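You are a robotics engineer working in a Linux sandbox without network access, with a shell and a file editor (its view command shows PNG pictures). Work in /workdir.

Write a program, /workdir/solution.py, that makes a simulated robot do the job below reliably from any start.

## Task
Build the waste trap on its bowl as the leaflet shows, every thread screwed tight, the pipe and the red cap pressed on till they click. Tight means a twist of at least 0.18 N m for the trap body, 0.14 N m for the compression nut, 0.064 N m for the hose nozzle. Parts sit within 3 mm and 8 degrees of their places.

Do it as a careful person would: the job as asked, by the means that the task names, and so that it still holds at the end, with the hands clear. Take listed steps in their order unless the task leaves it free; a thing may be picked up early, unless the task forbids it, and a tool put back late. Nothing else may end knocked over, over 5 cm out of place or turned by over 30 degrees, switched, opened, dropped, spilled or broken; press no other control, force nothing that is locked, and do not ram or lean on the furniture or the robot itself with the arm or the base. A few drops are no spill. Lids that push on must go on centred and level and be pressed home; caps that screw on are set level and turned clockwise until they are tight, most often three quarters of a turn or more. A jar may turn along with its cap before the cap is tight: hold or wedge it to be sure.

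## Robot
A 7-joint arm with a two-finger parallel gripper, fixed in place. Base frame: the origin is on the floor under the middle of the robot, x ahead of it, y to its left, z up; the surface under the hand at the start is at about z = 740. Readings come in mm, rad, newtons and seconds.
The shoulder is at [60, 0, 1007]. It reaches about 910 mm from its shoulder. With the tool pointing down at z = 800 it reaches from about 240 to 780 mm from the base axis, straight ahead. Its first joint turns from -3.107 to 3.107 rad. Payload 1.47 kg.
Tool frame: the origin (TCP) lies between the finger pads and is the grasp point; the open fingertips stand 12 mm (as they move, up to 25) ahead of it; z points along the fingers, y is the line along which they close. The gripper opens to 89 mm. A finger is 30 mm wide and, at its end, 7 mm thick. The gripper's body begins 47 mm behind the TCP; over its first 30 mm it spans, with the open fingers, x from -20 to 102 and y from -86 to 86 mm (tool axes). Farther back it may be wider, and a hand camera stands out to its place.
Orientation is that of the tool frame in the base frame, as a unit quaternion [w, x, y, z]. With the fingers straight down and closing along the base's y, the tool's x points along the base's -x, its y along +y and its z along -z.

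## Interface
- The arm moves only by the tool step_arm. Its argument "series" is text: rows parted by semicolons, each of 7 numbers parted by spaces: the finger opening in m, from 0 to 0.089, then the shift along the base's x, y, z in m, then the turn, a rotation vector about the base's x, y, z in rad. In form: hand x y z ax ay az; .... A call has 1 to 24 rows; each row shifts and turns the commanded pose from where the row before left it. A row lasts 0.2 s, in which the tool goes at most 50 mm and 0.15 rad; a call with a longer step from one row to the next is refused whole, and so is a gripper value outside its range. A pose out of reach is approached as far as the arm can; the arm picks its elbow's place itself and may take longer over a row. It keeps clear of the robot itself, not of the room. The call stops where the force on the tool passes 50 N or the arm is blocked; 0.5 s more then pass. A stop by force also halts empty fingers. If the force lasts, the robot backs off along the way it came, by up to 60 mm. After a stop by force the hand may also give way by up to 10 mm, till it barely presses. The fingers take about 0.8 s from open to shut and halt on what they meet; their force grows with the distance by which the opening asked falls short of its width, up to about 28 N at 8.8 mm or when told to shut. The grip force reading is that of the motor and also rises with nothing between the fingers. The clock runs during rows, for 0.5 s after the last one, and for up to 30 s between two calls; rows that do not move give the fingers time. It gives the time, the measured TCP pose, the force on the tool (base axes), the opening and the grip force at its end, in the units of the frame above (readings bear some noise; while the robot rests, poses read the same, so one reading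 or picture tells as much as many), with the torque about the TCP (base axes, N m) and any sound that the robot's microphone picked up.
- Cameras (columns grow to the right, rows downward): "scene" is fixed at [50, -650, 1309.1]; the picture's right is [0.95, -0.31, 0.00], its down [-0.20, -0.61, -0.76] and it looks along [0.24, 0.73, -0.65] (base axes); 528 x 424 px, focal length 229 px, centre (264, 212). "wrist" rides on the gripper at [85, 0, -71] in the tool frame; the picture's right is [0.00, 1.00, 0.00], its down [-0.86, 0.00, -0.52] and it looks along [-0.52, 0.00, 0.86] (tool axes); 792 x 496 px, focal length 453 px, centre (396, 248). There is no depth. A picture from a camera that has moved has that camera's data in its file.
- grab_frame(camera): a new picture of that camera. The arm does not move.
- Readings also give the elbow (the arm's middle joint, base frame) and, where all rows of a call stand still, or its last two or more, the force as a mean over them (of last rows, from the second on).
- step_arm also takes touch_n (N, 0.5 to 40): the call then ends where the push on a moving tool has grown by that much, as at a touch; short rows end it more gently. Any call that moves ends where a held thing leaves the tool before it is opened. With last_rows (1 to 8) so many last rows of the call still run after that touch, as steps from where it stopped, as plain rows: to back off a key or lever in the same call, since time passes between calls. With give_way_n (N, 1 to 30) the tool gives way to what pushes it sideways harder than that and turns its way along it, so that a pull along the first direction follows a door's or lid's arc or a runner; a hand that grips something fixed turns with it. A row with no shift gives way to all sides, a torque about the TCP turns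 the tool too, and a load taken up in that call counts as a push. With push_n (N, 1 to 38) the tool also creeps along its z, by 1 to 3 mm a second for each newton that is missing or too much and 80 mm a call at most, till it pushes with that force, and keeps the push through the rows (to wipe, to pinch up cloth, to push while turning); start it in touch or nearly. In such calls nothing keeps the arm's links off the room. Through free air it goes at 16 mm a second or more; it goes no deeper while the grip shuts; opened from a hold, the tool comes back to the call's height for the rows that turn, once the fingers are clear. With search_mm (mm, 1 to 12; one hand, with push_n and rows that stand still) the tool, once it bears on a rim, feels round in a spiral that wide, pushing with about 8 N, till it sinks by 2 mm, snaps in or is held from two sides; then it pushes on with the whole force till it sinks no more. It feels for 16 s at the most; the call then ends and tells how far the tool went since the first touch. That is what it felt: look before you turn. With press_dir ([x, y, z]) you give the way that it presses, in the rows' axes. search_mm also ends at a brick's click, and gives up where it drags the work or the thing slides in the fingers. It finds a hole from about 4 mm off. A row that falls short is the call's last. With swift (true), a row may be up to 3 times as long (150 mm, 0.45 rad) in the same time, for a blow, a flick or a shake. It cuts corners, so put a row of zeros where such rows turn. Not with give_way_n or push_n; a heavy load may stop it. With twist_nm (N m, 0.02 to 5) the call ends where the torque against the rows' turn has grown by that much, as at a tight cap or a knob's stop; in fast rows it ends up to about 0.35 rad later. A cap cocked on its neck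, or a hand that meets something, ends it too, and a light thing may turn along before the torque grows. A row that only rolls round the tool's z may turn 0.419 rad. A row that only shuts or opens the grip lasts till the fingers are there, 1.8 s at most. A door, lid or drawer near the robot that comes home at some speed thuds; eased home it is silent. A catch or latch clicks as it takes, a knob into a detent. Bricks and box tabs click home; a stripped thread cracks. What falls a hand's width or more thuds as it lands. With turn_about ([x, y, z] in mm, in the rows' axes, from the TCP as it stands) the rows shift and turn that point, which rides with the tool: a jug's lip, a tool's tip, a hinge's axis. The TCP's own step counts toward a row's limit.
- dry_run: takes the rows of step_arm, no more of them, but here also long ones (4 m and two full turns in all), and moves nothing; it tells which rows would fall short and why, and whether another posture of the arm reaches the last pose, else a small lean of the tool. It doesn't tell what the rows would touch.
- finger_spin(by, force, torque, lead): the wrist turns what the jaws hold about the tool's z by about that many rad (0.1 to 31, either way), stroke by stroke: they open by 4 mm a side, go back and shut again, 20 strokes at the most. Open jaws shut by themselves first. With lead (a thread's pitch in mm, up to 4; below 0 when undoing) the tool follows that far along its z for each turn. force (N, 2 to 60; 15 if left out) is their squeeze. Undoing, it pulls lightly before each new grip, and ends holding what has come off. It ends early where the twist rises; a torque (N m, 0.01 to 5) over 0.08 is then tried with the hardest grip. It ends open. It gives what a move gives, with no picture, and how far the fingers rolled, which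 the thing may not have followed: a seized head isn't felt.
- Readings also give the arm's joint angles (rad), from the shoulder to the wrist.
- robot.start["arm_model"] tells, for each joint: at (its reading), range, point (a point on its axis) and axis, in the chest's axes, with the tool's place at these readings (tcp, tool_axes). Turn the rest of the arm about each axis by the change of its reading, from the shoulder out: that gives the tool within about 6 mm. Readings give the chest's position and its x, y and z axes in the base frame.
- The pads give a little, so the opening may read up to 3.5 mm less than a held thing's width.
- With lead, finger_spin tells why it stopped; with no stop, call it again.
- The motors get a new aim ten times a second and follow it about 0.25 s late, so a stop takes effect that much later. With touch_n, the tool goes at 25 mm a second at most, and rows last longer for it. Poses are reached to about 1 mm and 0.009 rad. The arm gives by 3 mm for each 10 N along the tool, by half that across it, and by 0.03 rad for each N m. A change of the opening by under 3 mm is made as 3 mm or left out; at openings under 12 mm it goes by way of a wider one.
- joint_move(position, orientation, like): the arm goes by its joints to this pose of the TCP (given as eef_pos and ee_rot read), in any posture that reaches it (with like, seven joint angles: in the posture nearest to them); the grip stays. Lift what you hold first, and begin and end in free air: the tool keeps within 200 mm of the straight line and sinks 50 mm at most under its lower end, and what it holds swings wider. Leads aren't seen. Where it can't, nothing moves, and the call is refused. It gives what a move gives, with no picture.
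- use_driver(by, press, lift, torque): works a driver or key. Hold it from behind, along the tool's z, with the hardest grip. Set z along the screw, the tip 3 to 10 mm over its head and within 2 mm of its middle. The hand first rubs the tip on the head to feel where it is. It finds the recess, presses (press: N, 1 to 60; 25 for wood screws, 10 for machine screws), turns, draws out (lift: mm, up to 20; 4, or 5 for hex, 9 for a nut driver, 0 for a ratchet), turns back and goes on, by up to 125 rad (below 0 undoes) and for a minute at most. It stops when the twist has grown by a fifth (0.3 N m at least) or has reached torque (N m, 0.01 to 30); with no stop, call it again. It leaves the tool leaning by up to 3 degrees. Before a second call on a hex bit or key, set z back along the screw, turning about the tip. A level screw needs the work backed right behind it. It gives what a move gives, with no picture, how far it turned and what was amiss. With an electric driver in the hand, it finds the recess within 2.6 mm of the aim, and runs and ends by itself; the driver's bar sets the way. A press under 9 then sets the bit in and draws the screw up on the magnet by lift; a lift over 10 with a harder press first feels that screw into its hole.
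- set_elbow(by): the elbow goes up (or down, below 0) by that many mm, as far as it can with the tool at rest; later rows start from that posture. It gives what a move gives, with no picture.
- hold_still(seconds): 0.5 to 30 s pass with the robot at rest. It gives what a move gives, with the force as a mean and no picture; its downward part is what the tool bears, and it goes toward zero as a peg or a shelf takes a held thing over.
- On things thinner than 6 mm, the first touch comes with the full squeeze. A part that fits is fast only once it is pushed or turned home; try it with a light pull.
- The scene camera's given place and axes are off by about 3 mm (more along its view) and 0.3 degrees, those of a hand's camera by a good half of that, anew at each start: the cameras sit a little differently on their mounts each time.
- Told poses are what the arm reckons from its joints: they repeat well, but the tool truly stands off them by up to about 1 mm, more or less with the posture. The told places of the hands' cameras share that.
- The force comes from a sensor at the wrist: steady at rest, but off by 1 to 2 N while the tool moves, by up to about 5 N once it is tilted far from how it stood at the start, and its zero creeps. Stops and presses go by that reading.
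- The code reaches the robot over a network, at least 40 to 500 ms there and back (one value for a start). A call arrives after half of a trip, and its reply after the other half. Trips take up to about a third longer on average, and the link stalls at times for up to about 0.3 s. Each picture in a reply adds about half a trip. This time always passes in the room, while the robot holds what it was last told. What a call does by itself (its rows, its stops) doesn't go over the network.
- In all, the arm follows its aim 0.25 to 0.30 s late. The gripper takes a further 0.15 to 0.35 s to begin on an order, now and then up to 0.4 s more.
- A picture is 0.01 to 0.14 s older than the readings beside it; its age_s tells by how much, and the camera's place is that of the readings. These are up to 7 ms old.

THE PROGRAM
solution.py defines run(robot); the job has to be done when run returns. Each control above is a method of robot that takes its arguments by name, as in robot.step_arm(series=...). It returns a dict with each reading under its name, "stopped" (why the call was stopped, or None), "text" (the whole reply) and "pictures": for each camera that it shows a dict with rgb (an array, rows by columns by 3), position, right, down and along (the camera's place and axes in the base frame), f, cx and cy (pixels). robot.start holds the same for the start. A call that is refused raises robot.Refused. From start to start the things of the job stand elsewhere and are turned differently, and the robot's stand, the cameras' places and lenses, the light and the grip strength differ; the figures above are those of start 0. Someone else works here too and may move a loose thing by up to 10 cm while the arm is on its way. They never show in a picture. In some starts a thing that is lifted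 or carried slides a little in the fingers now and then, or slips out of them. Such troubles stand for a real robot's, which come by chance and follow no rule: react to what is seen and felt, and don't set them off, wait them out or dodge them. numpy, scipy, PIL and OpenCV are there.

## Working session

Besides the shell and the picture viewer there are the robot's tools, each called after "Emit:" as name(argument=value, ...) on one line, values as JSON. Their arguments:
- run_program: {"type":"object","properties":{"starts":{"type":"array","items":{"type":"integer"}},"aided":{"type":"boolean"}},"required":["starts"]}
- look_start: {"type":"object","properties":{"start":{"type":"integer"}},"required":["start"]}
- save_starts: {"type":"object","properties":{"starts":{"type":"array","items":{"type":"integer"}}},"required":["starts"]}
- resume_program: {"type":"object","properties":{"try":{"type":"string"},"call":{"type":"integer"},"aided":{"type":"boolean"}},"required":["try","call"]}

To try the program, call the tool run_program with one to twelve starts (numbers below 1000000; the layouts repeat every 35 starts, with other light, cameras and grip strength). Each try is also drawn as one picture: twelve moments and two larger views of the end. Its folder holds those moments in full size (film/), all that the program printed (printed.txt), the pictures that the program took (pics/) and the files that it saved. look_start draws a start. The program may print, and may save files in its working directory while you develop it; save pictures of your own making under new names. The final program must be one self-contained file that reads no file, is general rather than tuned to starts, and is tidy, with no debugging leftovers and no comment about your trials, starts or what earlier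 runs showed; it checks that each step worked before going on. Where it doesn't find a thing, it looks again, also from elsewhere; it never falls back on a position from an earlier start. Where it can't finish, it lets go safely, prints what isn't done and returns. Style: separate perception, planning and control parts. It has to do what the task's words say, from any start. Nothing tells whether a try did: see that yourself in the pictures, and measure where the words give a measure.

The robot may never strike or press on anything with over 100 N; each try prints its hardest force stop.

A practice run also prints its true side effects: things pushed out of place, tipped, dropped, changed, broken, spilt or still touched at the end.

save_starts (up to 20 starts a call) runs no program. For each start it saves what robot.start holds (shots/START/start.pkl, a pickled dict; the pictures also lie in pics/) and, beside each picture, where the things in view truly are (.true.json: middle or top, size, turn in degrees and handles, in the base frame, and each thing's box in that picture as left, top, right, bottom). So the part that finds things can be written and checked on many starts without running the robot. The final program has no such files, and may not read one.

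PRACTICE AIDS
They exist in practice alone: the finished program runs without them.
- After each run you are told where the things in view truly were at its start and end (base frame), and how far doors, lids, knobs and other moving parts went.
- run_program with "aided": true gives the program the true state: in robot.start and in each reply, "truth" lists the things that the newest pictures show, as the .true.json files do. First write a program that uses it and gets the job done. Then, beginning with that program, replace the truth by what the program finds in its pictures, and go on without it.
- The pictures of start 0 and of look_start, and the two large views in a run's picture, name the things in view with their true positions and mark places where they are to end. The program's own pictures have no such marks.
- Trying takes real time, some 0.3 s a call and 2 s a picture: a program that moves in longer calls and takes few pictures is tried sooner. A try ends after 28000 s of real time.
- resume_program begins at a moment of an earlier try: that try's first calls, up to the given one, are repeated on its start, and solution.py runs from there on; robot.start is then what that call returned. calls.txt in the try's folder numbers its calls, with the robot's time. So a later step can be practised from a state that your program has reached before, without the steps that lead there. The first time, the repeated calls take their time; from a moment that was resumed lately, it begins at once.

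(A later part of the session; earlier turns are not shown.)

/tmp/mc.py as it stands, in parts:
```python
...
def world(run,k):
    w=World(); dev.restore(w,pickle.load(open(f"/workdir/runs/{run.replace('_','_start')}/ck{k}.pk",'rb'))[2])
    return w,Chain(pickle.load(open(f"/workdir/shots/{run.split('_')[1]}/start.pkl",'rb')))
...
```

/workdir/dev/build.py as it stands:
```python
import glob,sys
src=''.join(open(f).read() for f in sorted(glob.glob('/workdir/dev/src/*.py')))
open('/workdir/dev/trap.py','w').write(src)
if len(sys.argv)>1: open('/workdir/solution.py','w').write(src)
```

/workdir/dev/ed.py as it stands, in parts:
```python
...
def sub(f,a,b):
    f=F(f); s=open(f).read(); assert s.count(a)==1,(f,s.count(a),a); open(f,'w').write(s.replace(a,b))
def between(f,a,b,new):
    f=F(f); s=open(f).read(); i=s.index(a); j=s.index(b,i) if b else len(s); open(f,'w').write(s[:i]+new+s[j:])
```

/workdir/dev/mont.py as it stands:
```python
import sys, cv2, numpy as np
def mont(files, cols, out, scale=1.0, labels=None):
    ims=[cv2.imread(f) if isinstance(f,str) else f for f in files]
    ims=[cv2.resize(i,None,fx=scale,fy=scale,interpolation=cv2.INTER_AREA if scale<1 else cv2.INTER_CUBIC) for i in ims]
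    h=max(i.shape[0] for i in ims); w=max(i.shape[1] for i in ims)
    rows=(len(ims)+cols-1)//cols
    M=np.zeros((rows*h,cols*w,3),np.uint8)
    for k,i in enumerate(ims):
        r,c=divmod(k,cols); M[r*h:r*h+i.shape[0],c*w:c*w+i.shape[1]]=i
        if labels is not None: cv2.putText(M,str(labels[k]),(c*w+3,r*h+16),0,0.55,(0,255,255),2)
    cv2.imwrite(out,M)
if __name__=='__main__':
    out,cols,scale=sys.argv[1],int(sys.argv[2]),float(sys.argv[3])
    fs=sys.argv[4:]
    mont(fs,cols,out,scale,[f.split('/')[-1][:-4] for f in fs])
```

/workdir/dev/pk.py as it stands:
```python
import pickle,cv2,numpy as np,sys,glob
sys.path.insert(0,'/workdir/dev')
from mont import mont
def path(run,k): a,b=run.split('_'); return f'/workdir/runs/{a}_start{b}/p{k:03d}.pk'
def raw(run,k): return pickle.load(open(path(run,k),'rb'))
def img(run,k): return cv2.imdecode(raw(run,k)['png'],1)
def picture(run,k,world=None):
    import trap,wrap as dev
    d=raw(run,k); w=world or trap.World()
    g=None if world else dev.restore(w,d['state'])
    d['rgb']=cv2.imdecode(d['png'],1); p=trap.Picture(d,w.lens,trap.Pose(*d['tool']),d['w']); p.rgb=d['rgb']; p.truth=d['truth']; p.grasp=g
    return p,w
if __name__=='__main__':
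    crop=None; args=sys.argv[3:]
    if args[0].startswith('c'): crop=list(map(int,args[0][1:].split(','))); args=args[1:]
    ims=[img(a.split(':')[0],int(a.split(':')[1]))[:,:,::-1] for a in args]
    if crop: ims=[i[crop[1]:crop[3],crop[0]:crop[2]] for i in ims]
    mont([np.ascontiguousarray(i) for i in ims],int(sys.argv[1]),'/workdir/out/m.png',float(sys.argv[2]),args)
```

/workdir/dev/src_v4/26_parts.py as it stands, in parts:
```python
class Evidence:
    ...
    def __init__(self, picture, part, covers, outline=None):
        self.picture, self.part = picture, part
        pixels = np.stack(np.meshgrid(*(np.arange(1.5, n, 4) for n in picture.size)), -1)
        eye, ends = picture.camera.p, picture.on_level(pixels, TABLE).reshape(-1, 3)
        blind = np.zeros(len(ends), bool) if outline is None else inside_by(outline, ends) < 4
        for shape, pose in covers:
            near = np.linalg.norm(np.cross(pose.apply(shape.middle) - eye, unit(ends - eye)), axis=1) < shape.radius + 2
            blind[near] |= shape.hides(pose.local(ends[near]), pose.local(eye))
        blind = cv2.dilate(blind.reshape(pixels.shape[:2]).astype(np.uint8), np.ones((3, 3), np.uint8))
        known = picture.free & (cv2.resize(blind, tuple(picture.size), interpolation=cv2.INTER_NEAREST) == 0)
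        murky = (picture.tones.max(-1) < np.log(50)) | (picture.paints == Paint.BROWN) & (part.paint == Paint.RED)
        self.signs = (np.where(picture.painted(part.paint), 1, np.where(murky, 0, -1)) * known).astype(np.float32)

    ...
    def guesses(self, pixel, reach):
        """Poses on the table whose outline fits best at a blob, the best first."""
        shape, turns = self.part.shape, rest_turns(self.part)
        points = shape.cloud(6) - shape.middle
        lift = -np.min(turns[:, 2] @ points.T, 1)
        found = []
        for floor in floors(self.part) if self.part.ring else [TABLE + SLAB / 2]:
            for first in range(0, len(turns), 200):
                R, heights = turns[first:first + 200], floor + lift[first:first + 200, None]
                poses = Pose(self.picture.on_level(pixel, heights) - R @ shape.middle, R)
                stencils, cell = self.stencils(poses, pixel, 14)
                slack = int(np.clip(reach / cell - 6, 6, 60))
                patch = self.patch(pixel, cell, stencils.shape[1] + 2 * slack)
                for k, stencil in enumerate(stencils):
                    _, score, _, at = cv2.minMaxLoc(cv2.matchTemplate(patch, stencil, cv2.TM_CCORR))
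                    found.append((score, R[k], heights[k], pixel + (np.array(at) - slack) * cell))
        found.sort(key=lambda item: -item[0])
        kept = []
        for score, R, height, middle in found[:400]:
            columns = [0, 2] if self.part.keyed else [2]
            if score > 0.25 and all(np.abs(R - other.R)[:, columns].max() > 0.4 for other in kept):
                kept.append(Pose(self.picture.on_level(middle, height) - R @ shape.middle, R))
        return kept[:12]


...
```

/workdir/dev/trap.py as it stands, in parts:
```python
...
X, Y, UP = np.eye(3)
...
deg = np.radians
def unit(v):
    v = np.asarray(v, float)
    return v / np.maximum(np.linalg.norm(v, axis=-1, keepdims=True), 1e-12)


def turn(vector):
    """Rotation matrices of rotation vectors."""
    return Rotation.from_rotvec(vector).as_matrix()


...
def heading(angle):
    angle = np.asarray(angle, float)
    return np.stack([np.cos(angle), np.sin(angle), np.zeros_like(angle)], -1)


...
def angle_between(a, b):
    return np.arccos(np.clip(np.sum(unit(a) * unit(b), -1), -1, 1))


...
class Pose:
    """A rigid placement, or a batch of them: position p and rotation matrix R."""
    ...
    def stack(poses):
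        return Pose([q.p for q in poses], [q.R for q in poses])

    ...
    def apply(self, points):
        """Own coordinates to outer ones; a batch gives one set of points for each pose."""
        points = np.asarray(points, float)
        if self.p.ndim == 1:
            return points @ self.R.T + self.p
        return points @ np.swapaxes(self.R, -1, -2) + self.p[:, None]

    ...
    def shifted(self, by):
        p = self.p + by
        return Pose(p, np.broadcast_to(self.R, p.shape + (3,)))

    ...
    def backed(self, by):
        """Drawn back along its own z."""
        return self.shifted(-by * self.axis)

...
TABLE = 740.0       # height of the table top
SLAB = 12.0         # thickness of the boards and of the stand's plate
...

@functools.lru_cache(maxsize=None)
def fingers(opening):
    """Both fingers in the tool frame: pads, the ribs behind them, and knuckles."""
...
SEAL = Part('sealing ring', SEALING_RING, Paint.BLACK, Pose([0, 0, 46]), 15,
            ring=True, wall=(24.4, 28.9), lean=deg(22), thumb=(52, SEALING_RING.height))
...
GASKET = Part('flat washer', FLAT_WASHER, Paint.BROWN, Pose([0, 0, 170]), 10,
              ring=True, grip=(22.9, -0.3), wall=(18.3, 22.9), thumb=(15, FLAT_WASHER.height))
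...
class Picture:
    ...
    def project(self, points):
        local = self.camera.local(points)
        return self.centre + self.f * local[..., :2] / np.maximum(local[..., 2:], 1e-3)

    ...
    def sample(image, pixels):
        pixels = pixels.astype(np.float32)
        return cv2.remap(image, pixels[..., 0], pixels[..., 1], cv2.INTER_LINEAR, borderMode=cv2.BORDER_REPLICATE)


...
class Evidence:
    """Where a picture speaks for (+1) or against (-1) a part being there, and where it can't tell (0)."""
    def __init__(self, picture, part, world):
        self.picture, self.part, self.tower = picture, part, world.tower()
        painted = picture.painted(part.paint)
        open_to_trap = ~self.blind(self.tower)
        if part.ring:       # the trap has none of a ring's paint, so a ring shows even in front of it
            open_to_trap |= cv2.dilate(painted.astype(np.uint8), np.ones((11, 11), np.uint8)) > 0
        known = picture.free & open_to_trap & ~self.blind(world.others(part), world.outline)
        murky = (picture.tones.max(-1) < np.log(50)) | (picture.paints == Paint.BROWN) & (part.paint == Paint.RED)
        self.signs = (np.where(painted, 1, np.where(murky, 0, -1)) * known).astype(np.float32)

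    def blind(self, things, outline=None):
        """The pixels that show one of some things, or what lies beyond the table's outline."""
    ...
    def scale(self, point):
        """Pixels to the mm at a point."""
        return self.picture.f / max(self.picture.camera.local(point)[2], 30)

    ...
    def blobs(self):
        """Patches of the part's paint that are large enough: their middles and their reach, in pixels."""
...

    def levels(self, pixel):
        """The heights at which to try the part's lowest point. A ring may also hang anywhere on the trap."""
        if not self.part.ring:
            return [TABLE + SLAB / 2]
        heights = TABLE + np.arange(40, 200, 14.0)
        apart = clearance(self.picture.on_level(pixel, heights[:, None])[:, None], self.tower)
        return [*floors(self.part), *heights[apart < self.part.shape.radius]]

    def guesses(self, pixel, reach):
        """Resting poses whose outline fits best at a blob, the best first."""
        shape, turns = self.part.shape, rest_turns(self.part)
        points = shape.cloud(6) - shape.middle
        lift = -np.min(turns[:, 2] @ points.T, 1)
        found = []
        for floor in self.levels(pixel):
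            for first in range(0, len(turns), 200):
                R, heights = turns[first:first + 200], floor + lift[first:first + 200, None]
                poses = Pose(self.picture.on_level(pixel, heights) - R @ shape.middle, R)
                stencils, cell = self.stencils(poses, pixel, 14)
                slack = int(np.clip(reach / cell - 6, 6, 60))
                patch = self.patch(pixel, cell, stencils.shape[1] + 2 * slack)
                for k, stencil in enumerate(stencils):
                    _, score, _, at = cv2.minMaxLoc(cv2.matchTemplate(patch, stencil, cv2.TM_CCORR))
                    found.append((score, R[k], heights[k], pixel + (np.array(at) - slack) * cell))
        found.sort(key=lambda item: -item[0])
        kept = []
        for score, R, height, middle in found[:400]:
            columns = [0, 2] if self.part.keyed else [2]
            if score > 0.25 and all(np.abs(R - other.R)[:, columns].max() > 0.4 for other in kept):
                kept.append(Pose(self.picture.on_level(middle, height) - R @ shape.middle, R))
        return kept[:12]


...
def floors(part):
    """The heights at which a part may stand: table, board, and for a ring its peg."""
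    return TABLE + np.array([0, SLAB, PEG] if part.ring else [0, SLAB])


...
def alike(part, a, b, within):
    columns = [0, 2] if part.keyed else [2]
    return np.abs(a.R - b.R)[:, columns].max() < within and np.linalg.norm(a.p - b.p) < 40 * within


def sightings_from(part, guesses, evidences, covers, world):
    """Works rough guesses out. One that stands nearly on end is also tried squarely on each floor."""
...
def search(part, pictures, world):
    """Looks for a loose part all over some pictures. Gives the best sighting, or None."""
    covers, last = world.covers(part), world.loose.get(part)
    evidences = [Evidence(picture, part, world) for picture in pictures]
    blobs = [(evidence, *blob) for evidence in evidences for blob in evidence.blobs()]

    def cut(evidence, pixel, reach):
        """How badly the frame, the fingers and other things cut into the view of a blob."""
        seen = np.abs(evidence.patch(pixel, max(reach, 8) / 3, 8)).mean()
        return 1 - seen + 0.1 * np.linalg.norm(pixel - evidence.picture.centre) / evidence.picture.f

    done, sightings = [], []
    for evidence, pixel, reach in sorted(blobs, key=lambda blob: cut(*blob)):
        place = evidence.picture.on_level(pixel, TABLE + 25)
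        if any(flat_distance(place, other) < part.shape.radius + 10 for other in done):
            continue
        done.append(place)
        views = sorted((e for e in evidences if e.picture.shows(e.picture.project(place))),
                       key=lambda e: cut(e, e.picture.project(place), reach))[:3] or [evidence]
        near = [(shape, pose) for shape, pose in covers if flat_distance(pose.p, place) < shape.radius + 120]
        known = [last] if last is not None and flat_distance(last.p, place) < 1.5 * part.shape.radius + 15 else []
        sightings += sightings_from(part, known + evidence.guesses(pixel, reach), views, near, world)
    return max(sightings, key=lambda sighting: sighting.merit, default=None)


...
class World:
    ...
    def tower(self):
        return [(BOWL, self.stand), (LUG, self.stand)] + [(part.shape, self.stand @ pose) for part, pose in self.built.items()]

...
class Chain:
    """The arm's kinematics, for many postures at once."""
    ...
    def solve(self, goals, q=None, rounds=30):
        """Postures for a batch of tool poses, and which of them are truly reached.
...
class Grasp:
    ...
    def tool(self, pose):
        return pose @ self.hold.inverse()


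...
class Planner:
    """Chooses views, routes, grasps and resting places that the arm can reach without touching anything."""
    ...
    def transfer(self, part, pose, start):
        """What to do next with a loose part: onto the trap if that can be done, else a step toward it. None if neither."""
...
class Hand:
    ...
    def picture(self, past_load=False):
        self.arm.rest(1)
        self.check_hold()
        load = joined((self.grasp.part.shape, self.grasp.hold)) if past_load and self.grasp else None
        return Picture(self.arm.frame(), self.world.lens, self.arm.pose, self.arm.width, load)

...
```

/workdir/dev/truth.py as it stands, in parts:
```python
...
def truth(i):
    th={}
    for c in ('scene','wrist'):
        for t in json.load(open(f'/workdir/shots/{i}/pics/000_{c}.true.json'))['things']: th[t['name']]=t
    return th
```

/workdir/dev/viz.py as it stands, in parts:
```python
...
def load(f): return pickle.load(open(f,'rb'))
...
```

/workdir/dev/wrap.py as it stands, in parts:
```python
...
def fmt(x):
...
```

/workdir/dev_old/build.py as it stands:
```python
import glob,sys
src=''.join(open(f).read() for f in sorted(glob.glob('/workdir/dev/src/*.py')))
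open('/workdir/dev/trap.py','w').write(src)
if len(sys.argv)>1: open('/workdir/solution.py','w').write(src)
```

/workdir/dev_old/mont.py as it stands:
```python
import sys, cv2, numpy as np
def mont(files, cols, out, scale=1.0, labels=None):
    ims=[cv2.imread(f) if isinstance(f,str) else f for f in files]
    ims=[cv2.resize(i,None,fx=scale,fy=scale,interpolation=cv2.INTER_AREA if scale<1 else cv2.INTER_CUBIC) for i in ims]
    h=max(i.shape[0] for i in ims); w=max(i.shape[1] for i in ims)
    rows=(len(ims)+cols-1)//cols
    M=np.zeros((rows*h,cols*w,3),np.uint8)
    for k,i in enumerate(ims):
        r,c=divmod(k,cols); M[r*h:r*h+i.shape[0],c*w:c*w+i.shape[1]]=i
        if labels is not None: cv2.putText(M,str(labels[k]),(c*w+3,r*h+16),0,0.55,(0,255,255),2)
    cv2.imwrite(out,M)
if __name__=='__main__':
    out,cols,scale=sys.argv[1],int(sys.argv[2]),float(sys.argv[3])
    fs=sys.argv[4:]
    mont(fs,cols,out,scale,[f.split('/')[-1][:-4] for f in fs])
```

View /workdir/out/m.png

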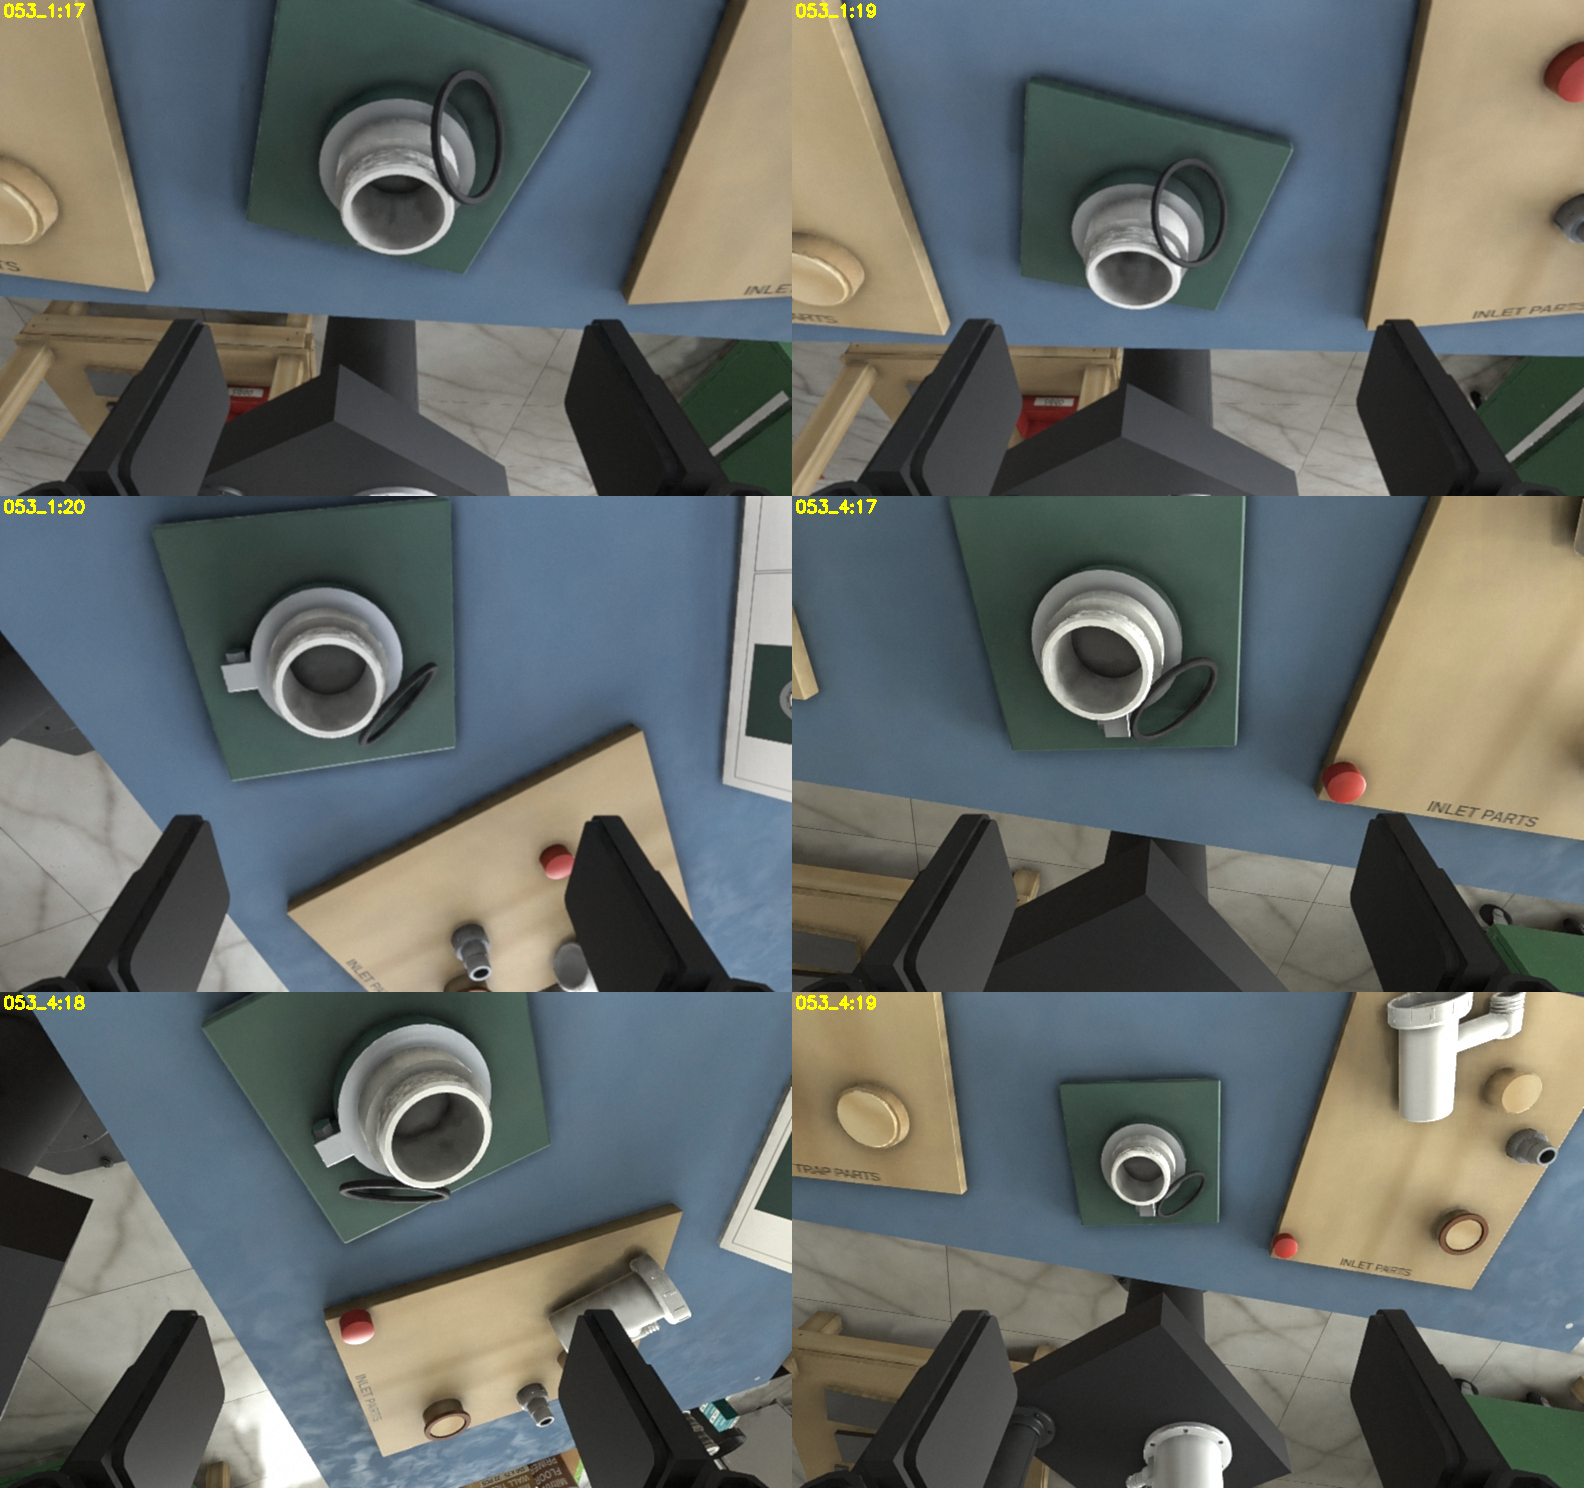

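```bash
cd /workdir; cat dev/src/20_vision.py
```

```text
# ======================================================================================
# Perception
# ======================================================================================

class Lens:
    """What has been learnt about the hand camera: how it truly sits, and its colour cast."""

    # log(red / green) and log(blue / green) of each paint but black
    HUES = np.array([(-0.18, 0.14), (0.16, -0.30), (0.02, -0.05), (-0.13, -0.11), (-0.34, 0.42), (0.74, -0.13), (0.37, -0.23)])

    def __init__(self):
        self.mount = Pose()
        self.cast = np.zeros(2)
        self.offsets = []

    def place(self, frame, tool):
        """The camera's told place, less the steady offset by which it differs from the arm's own reckoning."""
        axes = np.column_stack([frame['right'], frame['down'], frame['along']])
        self.offsets.append(frame['position'] - tool.apply(CAMERA.p))
        return Pose(frame['position'] - np.median(self.offsets, 0), Rotation.from_matrix(axes).as_matrix())

    def paints(self, hues):
        return np.argmin([np.sum((hues - self.cast - hue) ** 2, -1) for hue in self.HUES], 0)

    def balance(self, pictures):
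        """Takes the cast from the table and the boards."""
        hues = np.concatenate([picture.hues[picture.free][::20] for picture in pictures])
        for _ in range(3):
            paints = self.paints(hues)
            found = [np.median(hues[paints == p], 0) - self.HUES[p] for p in (Paint.CLOTH, Paint.WOOD) if np.any(paints == p)]
            self.cast = np.mean(found, 0) if found else self.cast


class Picture:
    """One frame of the hand camera, with its geometry. The fingers are masked out, and so is a load (a shape in the tool frame)."""

    def __init__(self, frame, lens, tool, opening, load=None):
        self.told = lens.place(frame, tool)
        self.lens, self.tool, self.f, self.opening = lens, self.told @ CAMERA.inverse(), frame['f'], opening
        self.centre = np.array([frame['cx'], frame['cy']]) - 0.5
        self.size = np.array(frame['rgb'].shape[1::-1])
        self.tones = cv2.GaussianBlur(np.log(frame['rgb'].astype(np.float32) + 12), (0, 0), 0.7)
        self.camera = self.told @ lens.mount
        hidden = np.zeros(self.size[::-1], np.uint8)
        for piece in fingers(round(opening)).pieces + (load.pieces if load else ()):
            corners = np.clip(self.project(tool.apply(piece.cloud(8))), -1e4, 1e4)
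            cv2.fillConvexPoly(hidden, cv2.convexHull(corners.astype(np.int32)), 1)
        self.free = cv2.dilate(hidden, np.ones((11, 11), np.uint8)) == 0
        self.painted = functools.lru_cache(maxsize=None)(self.painted)

    @property
    def hues(self):
        return cv2.GaussianBlur(self.tones[..., [0, 2]] - self.tones[..., [1]], (0, 0), 0.7)

    def paints(self):
        return self.lens.paints(self.hues).astype(np.uint8)

    def painted(self, paint):
        """Where the picture has this paint. Thin rings blur, so they are also told by contrast."""
        if paint not in (Paint.BLACK, Paint.BLUE):
            return self.paints == paint
        width = np.ones((int(12 * self.f / (self.camera.p[2] - TABLE)) | 1,) * 2, np.uint8)
        if paint == Paint.BLUE:
            blue = ((self.hues - self.lens.cast) @ [-1, 1]).astype(np.float32)
            return (self.paints == paint) | (blue > 0.15) & (cv2.morphologyEx(blue, cv2.MORPH_TOPHAT, width) > 0.25)
        light = self.tones.max(-1)
        dip, dark = cv2.morphologyEx(light, cv2.MORPH_BLACKHAT, width), light < np.percentile(light[self.free], 60) - 0.45
        return (dip > 0.2) & dark & (self.paints == Paint.GREY) | (dip > 0.6) & (self.paints == Paint.WOOD)

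    def project(self, points):
        local = self.camera.local(points)
        return self.centre + self.f * local[..., :2] / np.maximum(local[..., 2:], 1e-3)

    def rays(self, pixels):
        flat = (np.asarray(pixels, float) - self.centre) / self.f
        return unit(np.concatenate([flat, np.ones_like(flat[..., :1])], -1) @ self.camera.R.T)

    def on_level(self, pixels, height):
        rays = self.rays(pixels)
        return self.camera.p + rays * (height - self.camera.p[2]) / np.minimum(rays[..., 2:], -1e-3)

    def frames(self, pixels):
        return np.all((pixels >= 3) & (pixels < self.size - 3), -1)

    def shows(self, pixels):
        """Whether pixels lie in the frame and clear of the fingers."""
        at = np.clip(np.round(pixels), 0, self.size - 1).astype(int)
        return self.frames(pixels) & self.free[at[..., 1], at[..., 0]]

    @staticmethod
    def sample(image, pixels):
        pixels = pixels.astype(np.float32)
        return cv2.remap(image, pixels[..., 0], pixels[..., 1], cv2.INTER_LINEAR, borderMode=cv2.BORDER_REPLICATE)


def edge_spacing(picture, pose):
    return max(1.0, 4 * np.linalg.norm(pose.p - picture.camera.p) / picture.f)


def match_edges(picture, shape, pose, reach, covers, masked):
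    """Pairs the edges that the shape should show with edges in the picture, within reach (pixels).

    Gives the points (base frame), their normals in the picture, how far along these the picture's
    edge lies, and how clear it is (0 to 1).
    """
    eye = picture.camera.p
    points, tangents, _ = shape.edges(pose.local(eye), edge_spacing(picture, pose))
    points, tangents = pose.apply(points), tangents @ pose.R.T
    pixels = picture.project(points)
    keep = picture.shows(pixels) if masked else picture.frames(pixels)
    for other, at in covers:
        keep &= ~other.hides(at.local(points), at.local(eye))
    points, pixels = points[keep], pixels[keep]
    if not len(points):
        return points, pixels, np.zeros(0), np.zeros(0)
    along = unit(picture.project(points + 0.1 * tangents[keep]) - pixels)
    normals = np.column_stack([along[:, 1], -along[:, 0]])
    offsets = np.arange(-np.ceil(reach) - 1.5, np.ceil(reach) + 1.6, 0.5)
    line = pixels[:, None] + offsets[:, None] * normals[:, None]
    tones = sum(picture.sample(picture.tones, line + s * along[:, None]) for s in (-1.2, 0, 1.2)) / 3
    slope = tones[:, 2:] - tones[:, :-2]
    grey = slope.mean(-1, keepdims=True)
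    strength = np.sqrt(grey[..., 0] ** 2 + 4 * np.sum((slope - grey) ** 2, -1))
    left, middle, right = strength[:, :-2], strength[:, 1:-1], strength[:, 2:]
    offsets = offsets[2:-2]
    clear = middle ** 2 / (middle ** 2 + 0.05 ** 2)
    merit = ((middle >= left) & (middle > right)) * clear * middle ** 0.4 * np.exp(-(offsets / reach) ** 2)
    rows, best = np.arange(len(points)), merit.argmax(1)
    left, middle, right = left[rows, best], middle[rows, best], right[rows, best]
    fine = np.clip(0.25 * (right - left) / np.maximum(2 * middle - left - right, 1e-6), -0.3, 0.3)
    return points, normals, offsets[best] + fine, clear[rows, best] * (merit[rows, best] > 0)


def edge_gradients(picture, points, normals):
    """How far each edge moves along its normal (pixels) for each mm that its point moves."""
    local = picture.camera.local(points)
    depth = local[:, 2:]
    return picture.f / depth * np.hstack([normals, -np.sum(normals * local[:, :2], 1, keepdims=True) / depth]) @ picture.camera.R.T


def edge_equations(picture, shape, pose, reach, covers, masked=True):
    """Rows for a least-squares step of the pose (shift, turn) and of the camera, with misses and weights."""
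    points, normals, miss, clear = match_edges(picture, shape, pose, reach, covers, masked)
    pull = edge_gradients(picture, points, normals)
    own = pull @ picture.camera.R
    rows = np.hstack([pull, np.cross(points - pose.p, pull), -own, -np.cross(picture.camera.local(points), own)])
    return rows, miss, clear / (1 + (2 * miss / reach) ** 2)


def doubt(shifts, turns, axes=np.eye(3)):
    """How firmly a fit keeps to its guess, given how far that may be off along and about some axes."""
    return block_diag(*(axes @ np.diag(1 / np.square(spread)) @ axes.T for spread in (shifts, turns)))


def fit_step(pose, guess, firmness, rows, miss, weight):
    """One least-squares step of a pose."""
    drift = np.r_[pose.p - guess.p, turn_vector(pose.R @ guess.R.T)]
    step = np.linalg.solve(rows.T @ (rows * weight[:, None]) + firmness, rows.T @ (weight * miss) - firmness @ drift)
    return Pose(pose.p + step[:3], turn(step[3:]) @ pose.R)


def refine(shape, guess, pictures, firmness, reaches=(10, 7, 5, 3, 2, 1.5), covers=()):
    """Fits a shape's edges to pictures. Gives its pose and the share of its edges that were found."""
    pose, sharpness = guess, 0.0
    for reach in reaches:
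        found = [edge_equations(picture, shape, pose, reach, covers) for picture in pictures]
        rows, miss, weight = (np.concatenate(column) for column in zip(*found))
        if len(miss) < 10:
            return pose, 0.0
        pose, sharpness = fit_step(pose, guess, firmness, rows[:, :6], miss, weight / reach ** 2), weight.mean()
    return pose, sharpness


class PadOutline:
    """The far edge and the end of each open finger pad in the tool frame, as the hand camera sees them."""

    def __init__(self, opening):
        self.corner = np.array([-15.7, opening / 2 + 0.7, fingertip(opening) - 0.9])

    def edges(self, eye, spacing):
        runs = [(self.corner + length * along, along) for along in (X, -UP) for length in np.arange(5, 25, spacing / 2)]
        points, tangents = np.array(runs).swapaxes(0, 1)
        return np.vstack([points, points * [1, -1, 1]]), np.vstack([tangents, tangents]), None


def calibrate(lens, pictures, slabs, opening):
    """Finds how the hand camera truly sits, from the finger pads near by and from slabs on the table far off.

    slabs are pairs of shape and pose; they are given back with their poses mended.
    """
    count, start = len(slabs), [pose for _, pose in slabs]
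    firmness = 1 / np.r_[np.tile([20, 20, 0.7, 1e-5, 1e-5, 0.05], count), 2, 2, 2, 0.004, 0.004, 0.004] ** 2
    for reach in (12, 8, 6, 4, 3, 2, 1.5, 1.5):
        drift = [np.r_[pose.p - first.p, 0, 0, 0] for (_, pose), first in zip(slabs, start)]
        left, right = np.diag(firmness), -firmness * np.concatenate([*drift, lens.mount.p, turn_vector(lens.mount.R)])
        for picture in pictures:
            for k, (shape, pose) in enumerate([*slabs, (PadOutline(opening), picture.tool)]):
                rows, miss, weight = edge_equations(picture, shape, pose, reach, (), masked=k < count)
                wide = np.zeros((len(rows), len(firmness)))
                wide[:, 6 * k:6 * k + 6], wide[:, -6:] = rows[:, :6], rows[:, 6:]
                left += wide.T @ (wide * weight[:, None]) / reach ** 2
                right += wide.T @ (weight * miss) / reach ** 2
        steps = np.linalg.solve(left, right).reshape(-1, 6)
        slabs = [(shape, Pose(pose.p + step[:3], turn(step[3:]) @ pose.R)) for (shape, pose), step in zip(slabs, steps)]
        lens.mount = lens.mount @ Pose(steps[-1, :3], turn(steps[-1, 3:]))
        for picture in pictures:
            picture.camera = picture.told @ lens.mount
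    return slabs
```

```bash
cd /workdir; cat > /tmp/t8.py <<'E'
import sys,pickle; sys.path.insert(0,'/workdir/dev')
import wrap as dev, time
from pk import picture
from mont import mont
from trap import *
ims=[]
for run,ks,part in (('053_1',(19,20),SEAL),('053_4',(17,18),SEAL)):
    p,w=picture(run,ks[0]); P=[p]+[picture(run,k,w)[0] for k in ks[1:]]
    for p in P:
        e=Evidence(p,part,w); print(run,[(b[0].round(),b[1]) for b in e.blobs()])
        ims.append(np.dstack([((e.signs+1)*127).astype(np.uint8)]*3))
        for b in e.blobs():
            g=e.guesses(*b); print([dev.fmt(x) for x in g[:4]])
mont(ims,2,'/workdir/out/m.png',0.8,list('abcd'))
E
python3 /tmp/t8.py
```

```text
053_1 [(array([599., 161.]), np.float64(161.5)), (array([370., 214.]), np.float64(62.5))]
[]
[]
053_1 [(array([328., 178.]), np.float64(39.0)), (array([398., 208.]), np.float64(41.0)), (array([464., 320.]), np.float64(177.5))]
[]
['<[443.5 402.6 767.6] t75.0 y31.6>']
['<[447.5 402.2 759.8] t45.0 y0.0>', '<[505.1 323.8 759.7] t45.0 y9.8>']
053_4 [(array([584., 134.]), np.float64(134.0)), (array([314., 157.]), np.float64(34.5)), (array([380., 200.]), np.float64(42.5))]
[]
[]
[]
053_4 [(array([424., 130.]), np.float64(32.5)), (array([394., 194.]), np.float64(55.5)), (array([502., 268.]), np.float64(179.0))]
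['<[287.8 400.1 764.6] t60.0 y19.5>']
['<[267.2 360.1 790.6] t60.0 y10.3>']
['<[286.8 347.7 759.8] t45.0 y1.5>', '<[278.3 382.5 759.7] t45.0 y9.8>', '<[282.9 392.7 747.2] t15.0 y-0.9>', '<[265.8 392.2 767.6] t75.0 y35.6>']
```

View /workdir/out/m.png

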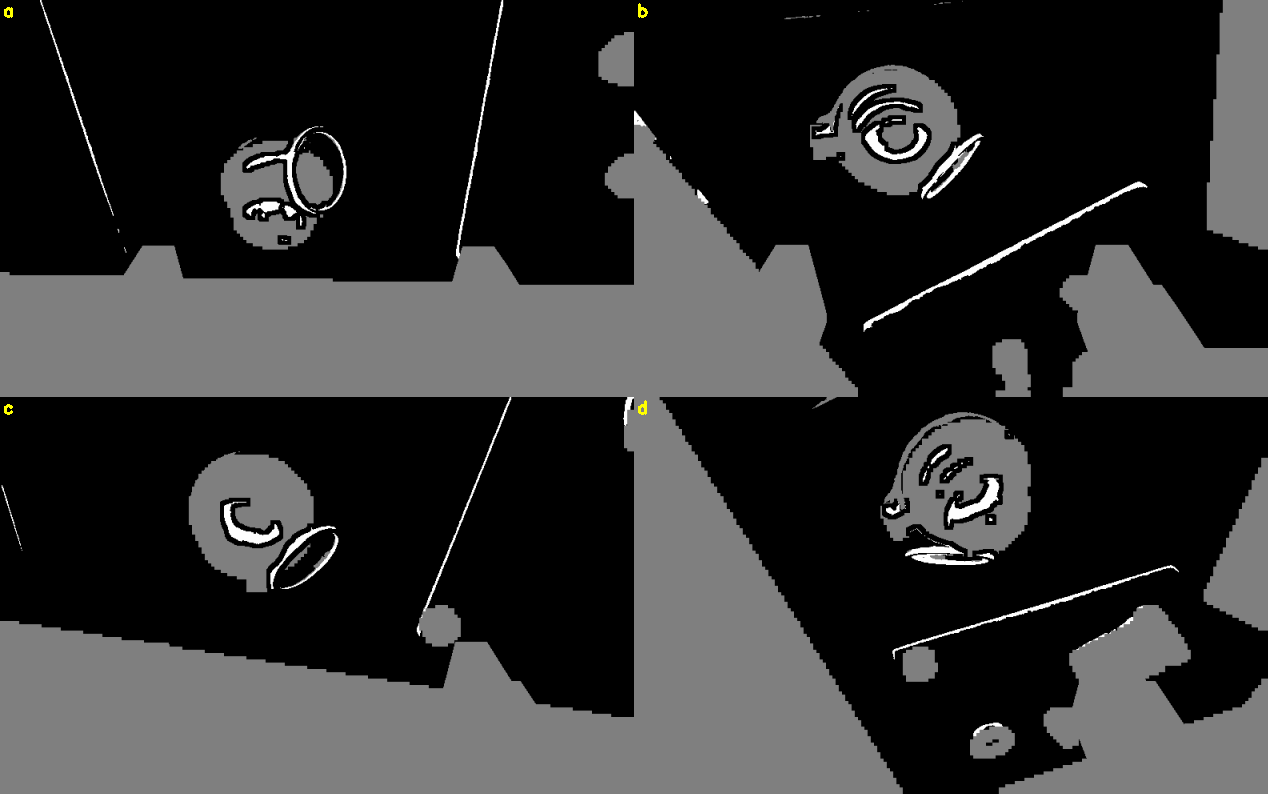

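```bash
cd /workdir; cat > /tmp/t9.py <<'E'
import sys,pickle; sys.path.insert(0,'/workdir/dev')
import wrap as dev, time
from pk import picture
from mont import mont
from trap import *
import trap
def circles(self, pixel, reach):
    """Poses of a ring whose middle line runs along the paint at a blob, from ellipses through random pixels of it."""
    picture, shape, radius = self.picture, self.part.shape, np.mean(self.part.wall)
    field = self.field
    ridge = (field[..., 0] < 0.5) & (np.linalg.norm(field[..., 1:3], axis=-1) < 0.6)
    v, u = np.nonzero(ridge)
    pixels = np.column_stack([u, v])
    pixels = pixels[np.abs(pixels - pixel).max(1) < reach + 2]
    if len(pixels) < 20: return []
    rays = picture.rays(pixels)
    rng = np.random.default_rng(0)
    x, y, z = np.moveaxis(rays[rng.integers(len(rays), size=(3000, 5))], -1, 0)
    a, b, c, d, e, f = np.linalg.svd(np.stack([x * x, 2 * x * y, y * y, 2 * x * z, 2 * y * z, z * z], -1))[2][:, -1].T
    cones = np.moveaxis(np.array([[a, b, d], [b, c, e], [d, e, f]]), -1, 0)
    values, axes = np.linalg.eigh(-np.sign(np.linalg.det(cones))[:, None, None] * cones)
    good = (values[:, 0] < 0) & (values[:, 1] > 1e-9)
    (l3, l2, l1), axes = values[good].T[:, :, None], axes[good]
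    e3, e1 = axes[:, :, 0] * -np.sign(axes[:, 2:, 0]), axes[:, :, 2]
    g, h = np.sqrt((l1 - l2) / (l1 - l3)), np.sqrt((l2 - l3) / (l1 - l3))
    normals = np.vstack([s * g * e1 - h * e3 for s in (1, -1)])
    centres = picture.camera.p + np.vstack([radius / np.sqrt(-l1 * l3) * (s * g * l3 * e1 * -1 + h * l1 * e3) for s in (-1, 1)])
    keep = (centres[:, 2] > TABLE - 30) & (centres[:, 2] < TABLE + 230)
    normals, centres = normals[keep] * np.sign(normals[keep, 2:]), centres[keep]
    across = unit(np.cross(normals, X + Y / 3))
    R = np.stack([np.cross(across, normals), across, normals], -1)
    rings = Pose(centres, R)
    found = picture.sample(field, picture.project(rings.apply(radius * heading(deg(np.arange(0, 360, 6))))))
    scores = np.mean(np.where(found[..., 0] < 1, 1, -0.5 * found[..., 3]), 1)
    kept = []
    for k in np.argsort(-scores)[:200]:
        pose = rings[k].shifted(-rings[k].axis * shape.height / 2)
        if scores[k] > 0.2 and not any(alike(self.part, pose, other, 0.3) for other, _ in kept):
            kept.append((pose, scores[k]))
    return kept[:6]
for run,ks,part in (('053_1',(19,20),SEAL),('053_4',(17,18),SEAL),('044_19',(18,19),SEAL),('044_24',(75,76),GASKET),('053_1',(12,13),SEAL)):
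    p,w=picture(run,ks[0]); P=[p]+[picture(run,k,w)[0] for k in ks[1:]]
    t=P[-1].truth[part.name]; print(run,t['centre'],t['tilt'])
    for p in P:
        e=Evidence(p,part,w)
        for b in e.blobs():
            t0=time.time(); g=circles(e,*b); print('  ',b[0].round(),b[1],[dev.fmt(x)+f' {s:.2f}' for x,s in g[:4]],f'{time.time()-t0:.2f}')
E
python3 /tmp/t9.py
```

```text
053_1 [443.0, 405.0, 777.0] 59
   [599. 161.] 161.5 ['<[534.5 415.5 842.7] t67.4 y48.3> 1.00', '<[526.9 416.1 858.5] t67.7 y48.7> 1.00', '<[538.6 434.  860.2] t67.7 y48.6> 1.00', '<[546.9 401.3 798.8] t67.2 y48.1> 1.00'] 0.06
   [370. 214.] 62.5 ['<[383.5 369.5 709.5] t62.4 y45.2> 0.44', '<[370.7 388.3 720.8] t87.6 y86.2> 0.41', '<[365.8 384.7 711.5] t89.8 y95.1> 0.40', '<[383.1 370.3 710.5] t84.0 y70.1> 0.37'] 0.05
   [328. 178.] 39.0 ['<[407.2 391.8 708.8] t35.3 y10.7> 0.52', '<[403.1 398.5 715.8] t47.5 y-1.6> 0.49', '<[399.9 397.  728.4] t64.7 y-2.2> 0.44', '<[413.6 406.  774.1] t50.8 y2.5> 0.44'] 0.05
   [398. 208.] 41.0 ['<[445.5 402.7 763. ] t58.5 y53.2> 1.00', '<[446.7 397.9 759.1] t77.4 y69.5> 1.00', '<[449.3 396.  750.2] t57.4 y51.8> 1.00', '<[453.6 391.8 738.9] t56.0 y49.7> 0.98'] 0.04
   [464. 320.] 177.5 ['<[416.2 443.7 922.6] t48.8 y37.0> 1.00', '<[410.3 431.8 920.5] t49.3 y37.3> 1.00', '<[405.2 441.2 931.5] t48.7 y37.0> 1.00', '<[427.6 443.9 912.6] t49.2 y37.5> 1.00'] 0.04
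053_4 [285.0, 354.0, 775.0] 51
   [584. 134.] 134.0 ['<[362.7 375.  872.1] t64.9 y40.8> 1.00', '<[360.2 390.3 898.5] t64.5 y40.5> 1.00', '<[359.3 382.1 887.7] t64.5 y40.5> 1.00', '<[372.5 371.1 851.3] t64.5 y40.5> 1.00'] 0.05
   [314. 157.] 34.5 ['<[262.5 373.1 731.9] t78.4 y-39.1> 0.48', '<[250.5 397.7 755.5] t71.9 y-36.4> 0.47', '<[262.8 373.5 731. ] t58.7 y-16.5> 0.47', '<[251.7 372.2 719.3] t73.8 y-38.9> 0.44'] 0.05
   [380. 200.] 42.5 ['<[264.7 345.7 716.1] t82.9 y11.1> 0.53', '<[280.5 349.5 752. ] t47.2 y23.8> 0.50', '<[271.  326.6 711.9] t64.7 y18.1> 0.41', '<[274.8 339.7 722. ] t42.9 y23.4> 0.39'] 0.05
   [424. 130.] 32.5 ['<[295.3 371.7 727.3] t57.3 y44.5> 0.61', '<[295.9 390.3 743.2] t58.4 y45.8> 0.60', '<[286.8 394.8 757.4] t60.9 y49.6> 0.58', '<[310.8 387.4 718.9] t63.1 y48.3> 0.58'] 0.06
   [394. 194.] 55.5 ['<[290.7 350.7 760.5] t52.0 y18.7> 0.89', '<[300.3 346.3 748.5] t51.7 y18.5> 0.88', '<[309.4 341.3 735.1] t68.6 y25.6> 0.86', '<[319.9 337.8 723.7] t67.7 y27.1> 0.86'] 0.05
   [502. 268.] 179.0 ['<[257.  400.9 885.2] t43.5 y30.8> 1.00', '<[235.9 398.9 897.7] t43.8 y30.9> 1.00', '<[222.4 411.8 915.1] t43.0 y30.4> 0.80', '<[208.8 420.6 929.7] t42.6 y30.2> 0.62'] 0.05
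044_19 [517.0, 164.0, 788.0] 46
   [712. 167.] 150.5 ['<[585.4  75.4 843.2] t50.7 y18.8> 1.00', '<[592.7 102.8 872.1] t50.4 y19.1> 1.00', '<[607.3 121.6 888.2] t50.7 y19.0> 1.00', '<[608.5  46.9 800.5] t51.7 y19.5> 1.00'] 0.07
   [384. 202.] 66.5 ['<[520.6 164.4 793.8] t41.7 y34.9> 1.00', '<[515.  162.4 785.2] t42.6 y5.9> 1.00', '<[513.1 162.9 782. ] t41.9 y34.7> 1.00', '<[519.5 163.4 792.1] t42.6 y3.2> 0.81'] 0.05
   [418. 190.] 64.0 ['<[518.4 162.9 786.3] t56.2 y49.1> 0.93', '<[516.1 163.  789.4] t50.9 y-7.0> 0.90', '<[520.8 157.  764.6] t49.3 y-1.8> 0.70', '<[524.  153.5 750.7] t37.6 y30.7> 0.67'] 0.06
   [433. 400.] 144.5 ['<[485.7 169.1 920.6] t40.8 y18.6> 1.00', '<[498.7 132.6 887. ] t41.8 y18.4> 1.00', '<[484.5 180.2 930.2] t41.3 y18.5> 1.00', '<[513.2  99.7 856.1] t41.4 y18.8> 1.00'] 0.04
044_24 [538.0, 340.0, 754.0] 0
   [422. 198.] 40.5 ['<[537.8 337.5 753.5] t48.9 y-4.8> 1.00', '<[540.  340.1 755.1] t0.3 y18.4> 1.00', '<[546.3 347.2 774.3] t11.8 y17.4> 1.00', '<[541.6 340.9 765.4] t56.4 y-13.7> 1.00'] 0.06
   [396. 212.] 38.0 ['<[539.3 337.7 748.3] t2.5 y18.4> 1.00', '<[534.9 343.8 757.7] t4.0 y18.6> 1.00', '<[533.2 344.5 766.2] t80.0 y32.0> 1.00', '<[542.8 332.4 746.1] t72.8 y32.0> 1.00'] 0.07
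053_1 [222.0, 529.0, 768.0] 0
   [396. 192.] 53.0 ['<[219.7 523.1 760.7] t67.1 y-13.3> 1.00', '<[220.8 524.  756.7] t4.5 y18.5> 1.00', '<[223.1 530.9 770.9] t74.3 y-9.7> 1.00', '<[221.4 532.3 768. ] t3.9 y18.6> 0.98'] 0.07
   [754. 310.] 37.5 ['<[471.6 280.2 708.3] t33.8 y18.2> 1.00', '<[440.5 328.9 742.4] t34.4 y18.2> 0.74', '<[464.5 288.7 715.8] t24.0 y17.6> 0.73', '<[454.  306.4 726.7] t26.4 y17.7> 0.72'] 0.07
   [398. 194.] 52.0 ['<[223.2 528.3 765.4] t45.2 y38.0> 1.00', '<[219.3 529.7 766.9] t1.8 y18.4> 1.00', '<[224.1 527.7 755.3] t16.2 y19.1> 1.00', '<[225.2 527.4 759.4] t19.9 y19.9> 1.00'] 0.05
```

```bash
cd /workdir; cp -r dev/src dev/src_v6; cat > /tmp/e1.py <<'E'
import sys; sys.path.insert(0,'/workdir/dev')
from ed import *
between('26','    def levels(self, pixel):','    def guesses(self, pixel, reach):','''    def circles(self, pixel, reach, views):
        """Poses of a ring at any height and tilt, from ellipses through the paint at a blob; first those that fit all views best."""
        picture, radius = self.picture, np.mean(self.part.wall)
        depth = cv2.distanceTransform((self.signs > 0).astype(np.uint8), cv2.DIST_L2, 5)
        ridge = np.argwhere(depth > np.maximum(cv2.dilate(depth, None) - 0.5, 0))[:, ::-1]
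        rays = picture.rays(ridge[np.abs(ridge - pixel).max(1) < reach + 2])
        if len(rays) < 20:
            return []
        rings = circles_through(rays[np.random.default_rng(0).integers(len(rays), size=(4000, 5))], radius).shifted(picture.camera.p)
        rings = rings[np.abs(rings.p[:, 2] - TABLE - 100) < 110]
        lines = rings.apply(np.vstack([share * radius * heading(deg(np.arange(0, 360, 9))) for share in (1, 0.6)]))
        scores = np.zeros(len(rings))
        for view in views if len(rings) else ():
            apart = view.picture.sample(view.field, view.picture.project(lines))[..., 0] / view.scale(rings.p[0])
            scores += np.exp(-np.maximum(apart, 0) / 3) @ np.repeat([1, -0.5], 40) / 40 / len(views)
        kept = []
        for k in np.argsort(-scores)[:100]:
            pose = rings[k].backed(self.part.shape.height / 2)
            if scores[k] > 0.4 and not any(alike(self.part, pose, other, 0.2) for other in kept):
                kept.append(pose)
        return kept[:4]

''')
sub('26','for floor in self.levels(pixel):','for floor in floors(self.part) if self.part.ring else [TABLE + SLAB / 2]:')
sub('26','''        self.picture, self.part, self.tower = picture, part, world.tower()
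        painted = picture.painted(part.paint)
        open_to_trap = ~self.blind(self.tower)
''','''        self.picture, self.part = picture, part
        painted = picture.painted(part.paint)
        open_to_trap = ~self.blind(world.tower())
''')
sub('26','''@functools.lru_cache(maxsize=None)
def rest_turns''','''def circles_through(rays, radius):
    """For sets of five rays from the origin, the poses of the circles of a radius that meet them all."""
    x, y, z = np.moveaxis(rays, -1, 0)
    terms = np.linalg.svd(np.stack([x * x, 2 * x * y, 2 * x * z, y * y, 2 * y * z, z * z], -1))[2][:, -1]
    cones = terms[:, [[0, 1, 2], [1, 3, 4], [2, 4, 5]]]
    values, axes = np.linalg.eigh(-np.sign(np.linalg.det(cones))[:, None, None] * cones)
    real = (values[:, 0] < -1e-9) & (values[:, 1] > 1e-9)
    (low, middle, high), axes = values[real].T[..., None], axes[real]
    ahead = -np.sign(axes[:, 2:, 0]) * axes[:, :, 0] * np.sqrt((middle - low) / (high - low))
    aside = np.multiply.outer([1, -1], axes[:, :, 2] * np.sqrt((high - middle) / (high - low)))
    centres, normals = radius * (low * aside + high * ahead) / np.sqrt(-low * high), np.vstack(aside + ahead)
    normals *= np.sign(normals[:, 2:])
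    return Pose(np.vstack(centres), turn(unit(np.cross(UP, normals)) * angle_between(UP, normals)[:, None]))


@functools.lru_cache(maxsize=None)
def rest_turns''')
sub('26','''        sightings += sightings_from(part, known + evidence.guesses(pixel, reach), views, near, world)''','''        circles = evidence.circles(pixel, reach, views) if part.ring else []
        sightings += sightings_from(part, known + circles + evidence.guesses(pixel, reach), views, near, world)''')
E
cat dev/ed.py; python3 /tmp/e1.py; python3 dev/build.py; cat > /tmp/t7.py <<'E'
import sys,pickle; sys.path.insert(0,'/workdir/dev')
import wrap as dev, time
from pk import picture
from trap import *
for run,ks,part in (('053_1',(19,20),SEAL),('053_1',(21,22),SEAL),('053_1',(17,18),SEAL),('053_4',(17,18),SEAL),('053_4',(19,20),SEAL),('053_4',range(21,32),SEAL),('044_19',(18,19),SEAL),('044_19',(20,21),SEAL),('044_19',(46,47),SEAL),('044_24',(75,76),GASKET),('044_24',(71,72),GASKET)):
    p,w=picture(run,ks[0]); P=[p]+[picture(run,k,w)[0] for k in ks[1:]]
    t0=time.time(); s=search(part,P,w); t=P[-1].truth[part.name]
    print(run,ks,dev.fmt(s),s and s.pose.apply(part.shape.middle),t['centre'],t['tilt'],f'{time.time()-t0:.1f}s')
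    if s:
        pl=Planner(Chain(pickle.load(open(f'/workdir/shots/{run[4:]}/start.pkl','rb'))),w); w.loose[part]=s.pose
        T=pl.transfer(part,s.pose,pl.chain.solve(Pose.stack([P[-1].tool]))[0][0]); print('  ',dev.fmt(T),T and dev.fmt(T.grasp.tool(s.pose)))
E
python3 /tmp/t7.py
```

```text
D='/workdir/dev/src/'
import glob
def F(k): return k if '/' in k else glob.glob(D+k+'_*.py')[0]
def sub(f,a,b):
    f=F(f); s=open(f).read(); assert s.count(a)==1,(f,s.count(a),a); open(f,'w').write(s.replace(a,b))
def between(f,a,b,new):
    f=F(f); s=open(f).read(); i=s.index(a); j=s.index(b,i) if b else len(s); open(f,'w').write(s[:i]+new+s[j:])
053_1 (19, 20) None None [443.0, 405.0, 777.0] 59 0.8s
053_1 (21, 22) None None [443.0, 405.0, 777.0] 59 0.7s
053_1 (17, 18) S(<[441.3 405.1 775.5] t59.4 y3.5> o0.55 s0.43 m0.76) [443.  404.7 776.4] [443.0, 405.0, 777.0] 59 1.2s
   T(G(w10/15 <[ 0.  23.1 29.4] t169.0 y165.3>) rest None) <[453.9 373.3 790.6] t121.2 y154.5>
053_4 (17, 18) None None [285.0, 354.0, 775.0] 51 0.8s
053_4 (19, 20) None None [285.0, 354.0, 775.0] 51 1.2s
053_4 range(21, 32) None None [285.0, 354.0, 775.0] 51 3.1s
044_19 (18, 19) S(<[516.7 163.  788.5] t44.4 y-12.3> o0.61 s0.46 m0.90) [517.7 164.1 789.9] [517.0, 164.0, 788.0] 46 1.7s
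   T(G(w10/15 <[ 0.  23.6 25.6] t180.0 y30.0>) rest None) <[516.3 195.7 800.6] t135.6 y19.1>
044_19 (20, 21) S(<[515.8 163.  788.1] t45.3 y-6.9> o0.57 s0.56 m1.07) [516.9 164.  789.4] [517.0, 164.0, 788.0] 46 1.6s
   T(G(w10/15 <[ 0.  23.6 25.6] t180.0 y30.0>) rest None) <[513.7 195.1 801.5] t134.7 y26.8>
044_19 (46, 47) S(<[516.5 162.9 788.3] t44.3 y-5.0> o0.59 s0.48 m0.92) [517.6 163.9 789.6] [517.0, 164.0, 788.0] 46 1.5s
   T(G(w10/15 <[ 0.  23.6 25.6] t180.0 y15.0>) rest None) <[518.4 196.1 798.6] t135.7 y10.7>
044_24 (75, 76) S(<[538.6 338.7 752.3] t0.0 y-6.0> o0.84 s0.78 m1.56) [538.6 338.7 754.3] [538.0, 340.0, 754.0] 0 0.8s
   T(G(w12/18 <[ 0.  16.2 25.7] t180.0 y45.0>) rest None) <[528.3 351.3 778. ] t180.0 y39.0>
044_24 (71, 72) S(<[555.  175.7 766.3] t0.0 y-1.0> o0.90 s0.76 m1.45) [555.  175.7 768.3] [555.0, 177.0, 768.0] 0 0.8s
   T(G(w46/60 <[ 0.   0.  23.2] t180.0 y15.0>) rest None) <[555.  175.7 789.5] t180.0 y14.0>
```

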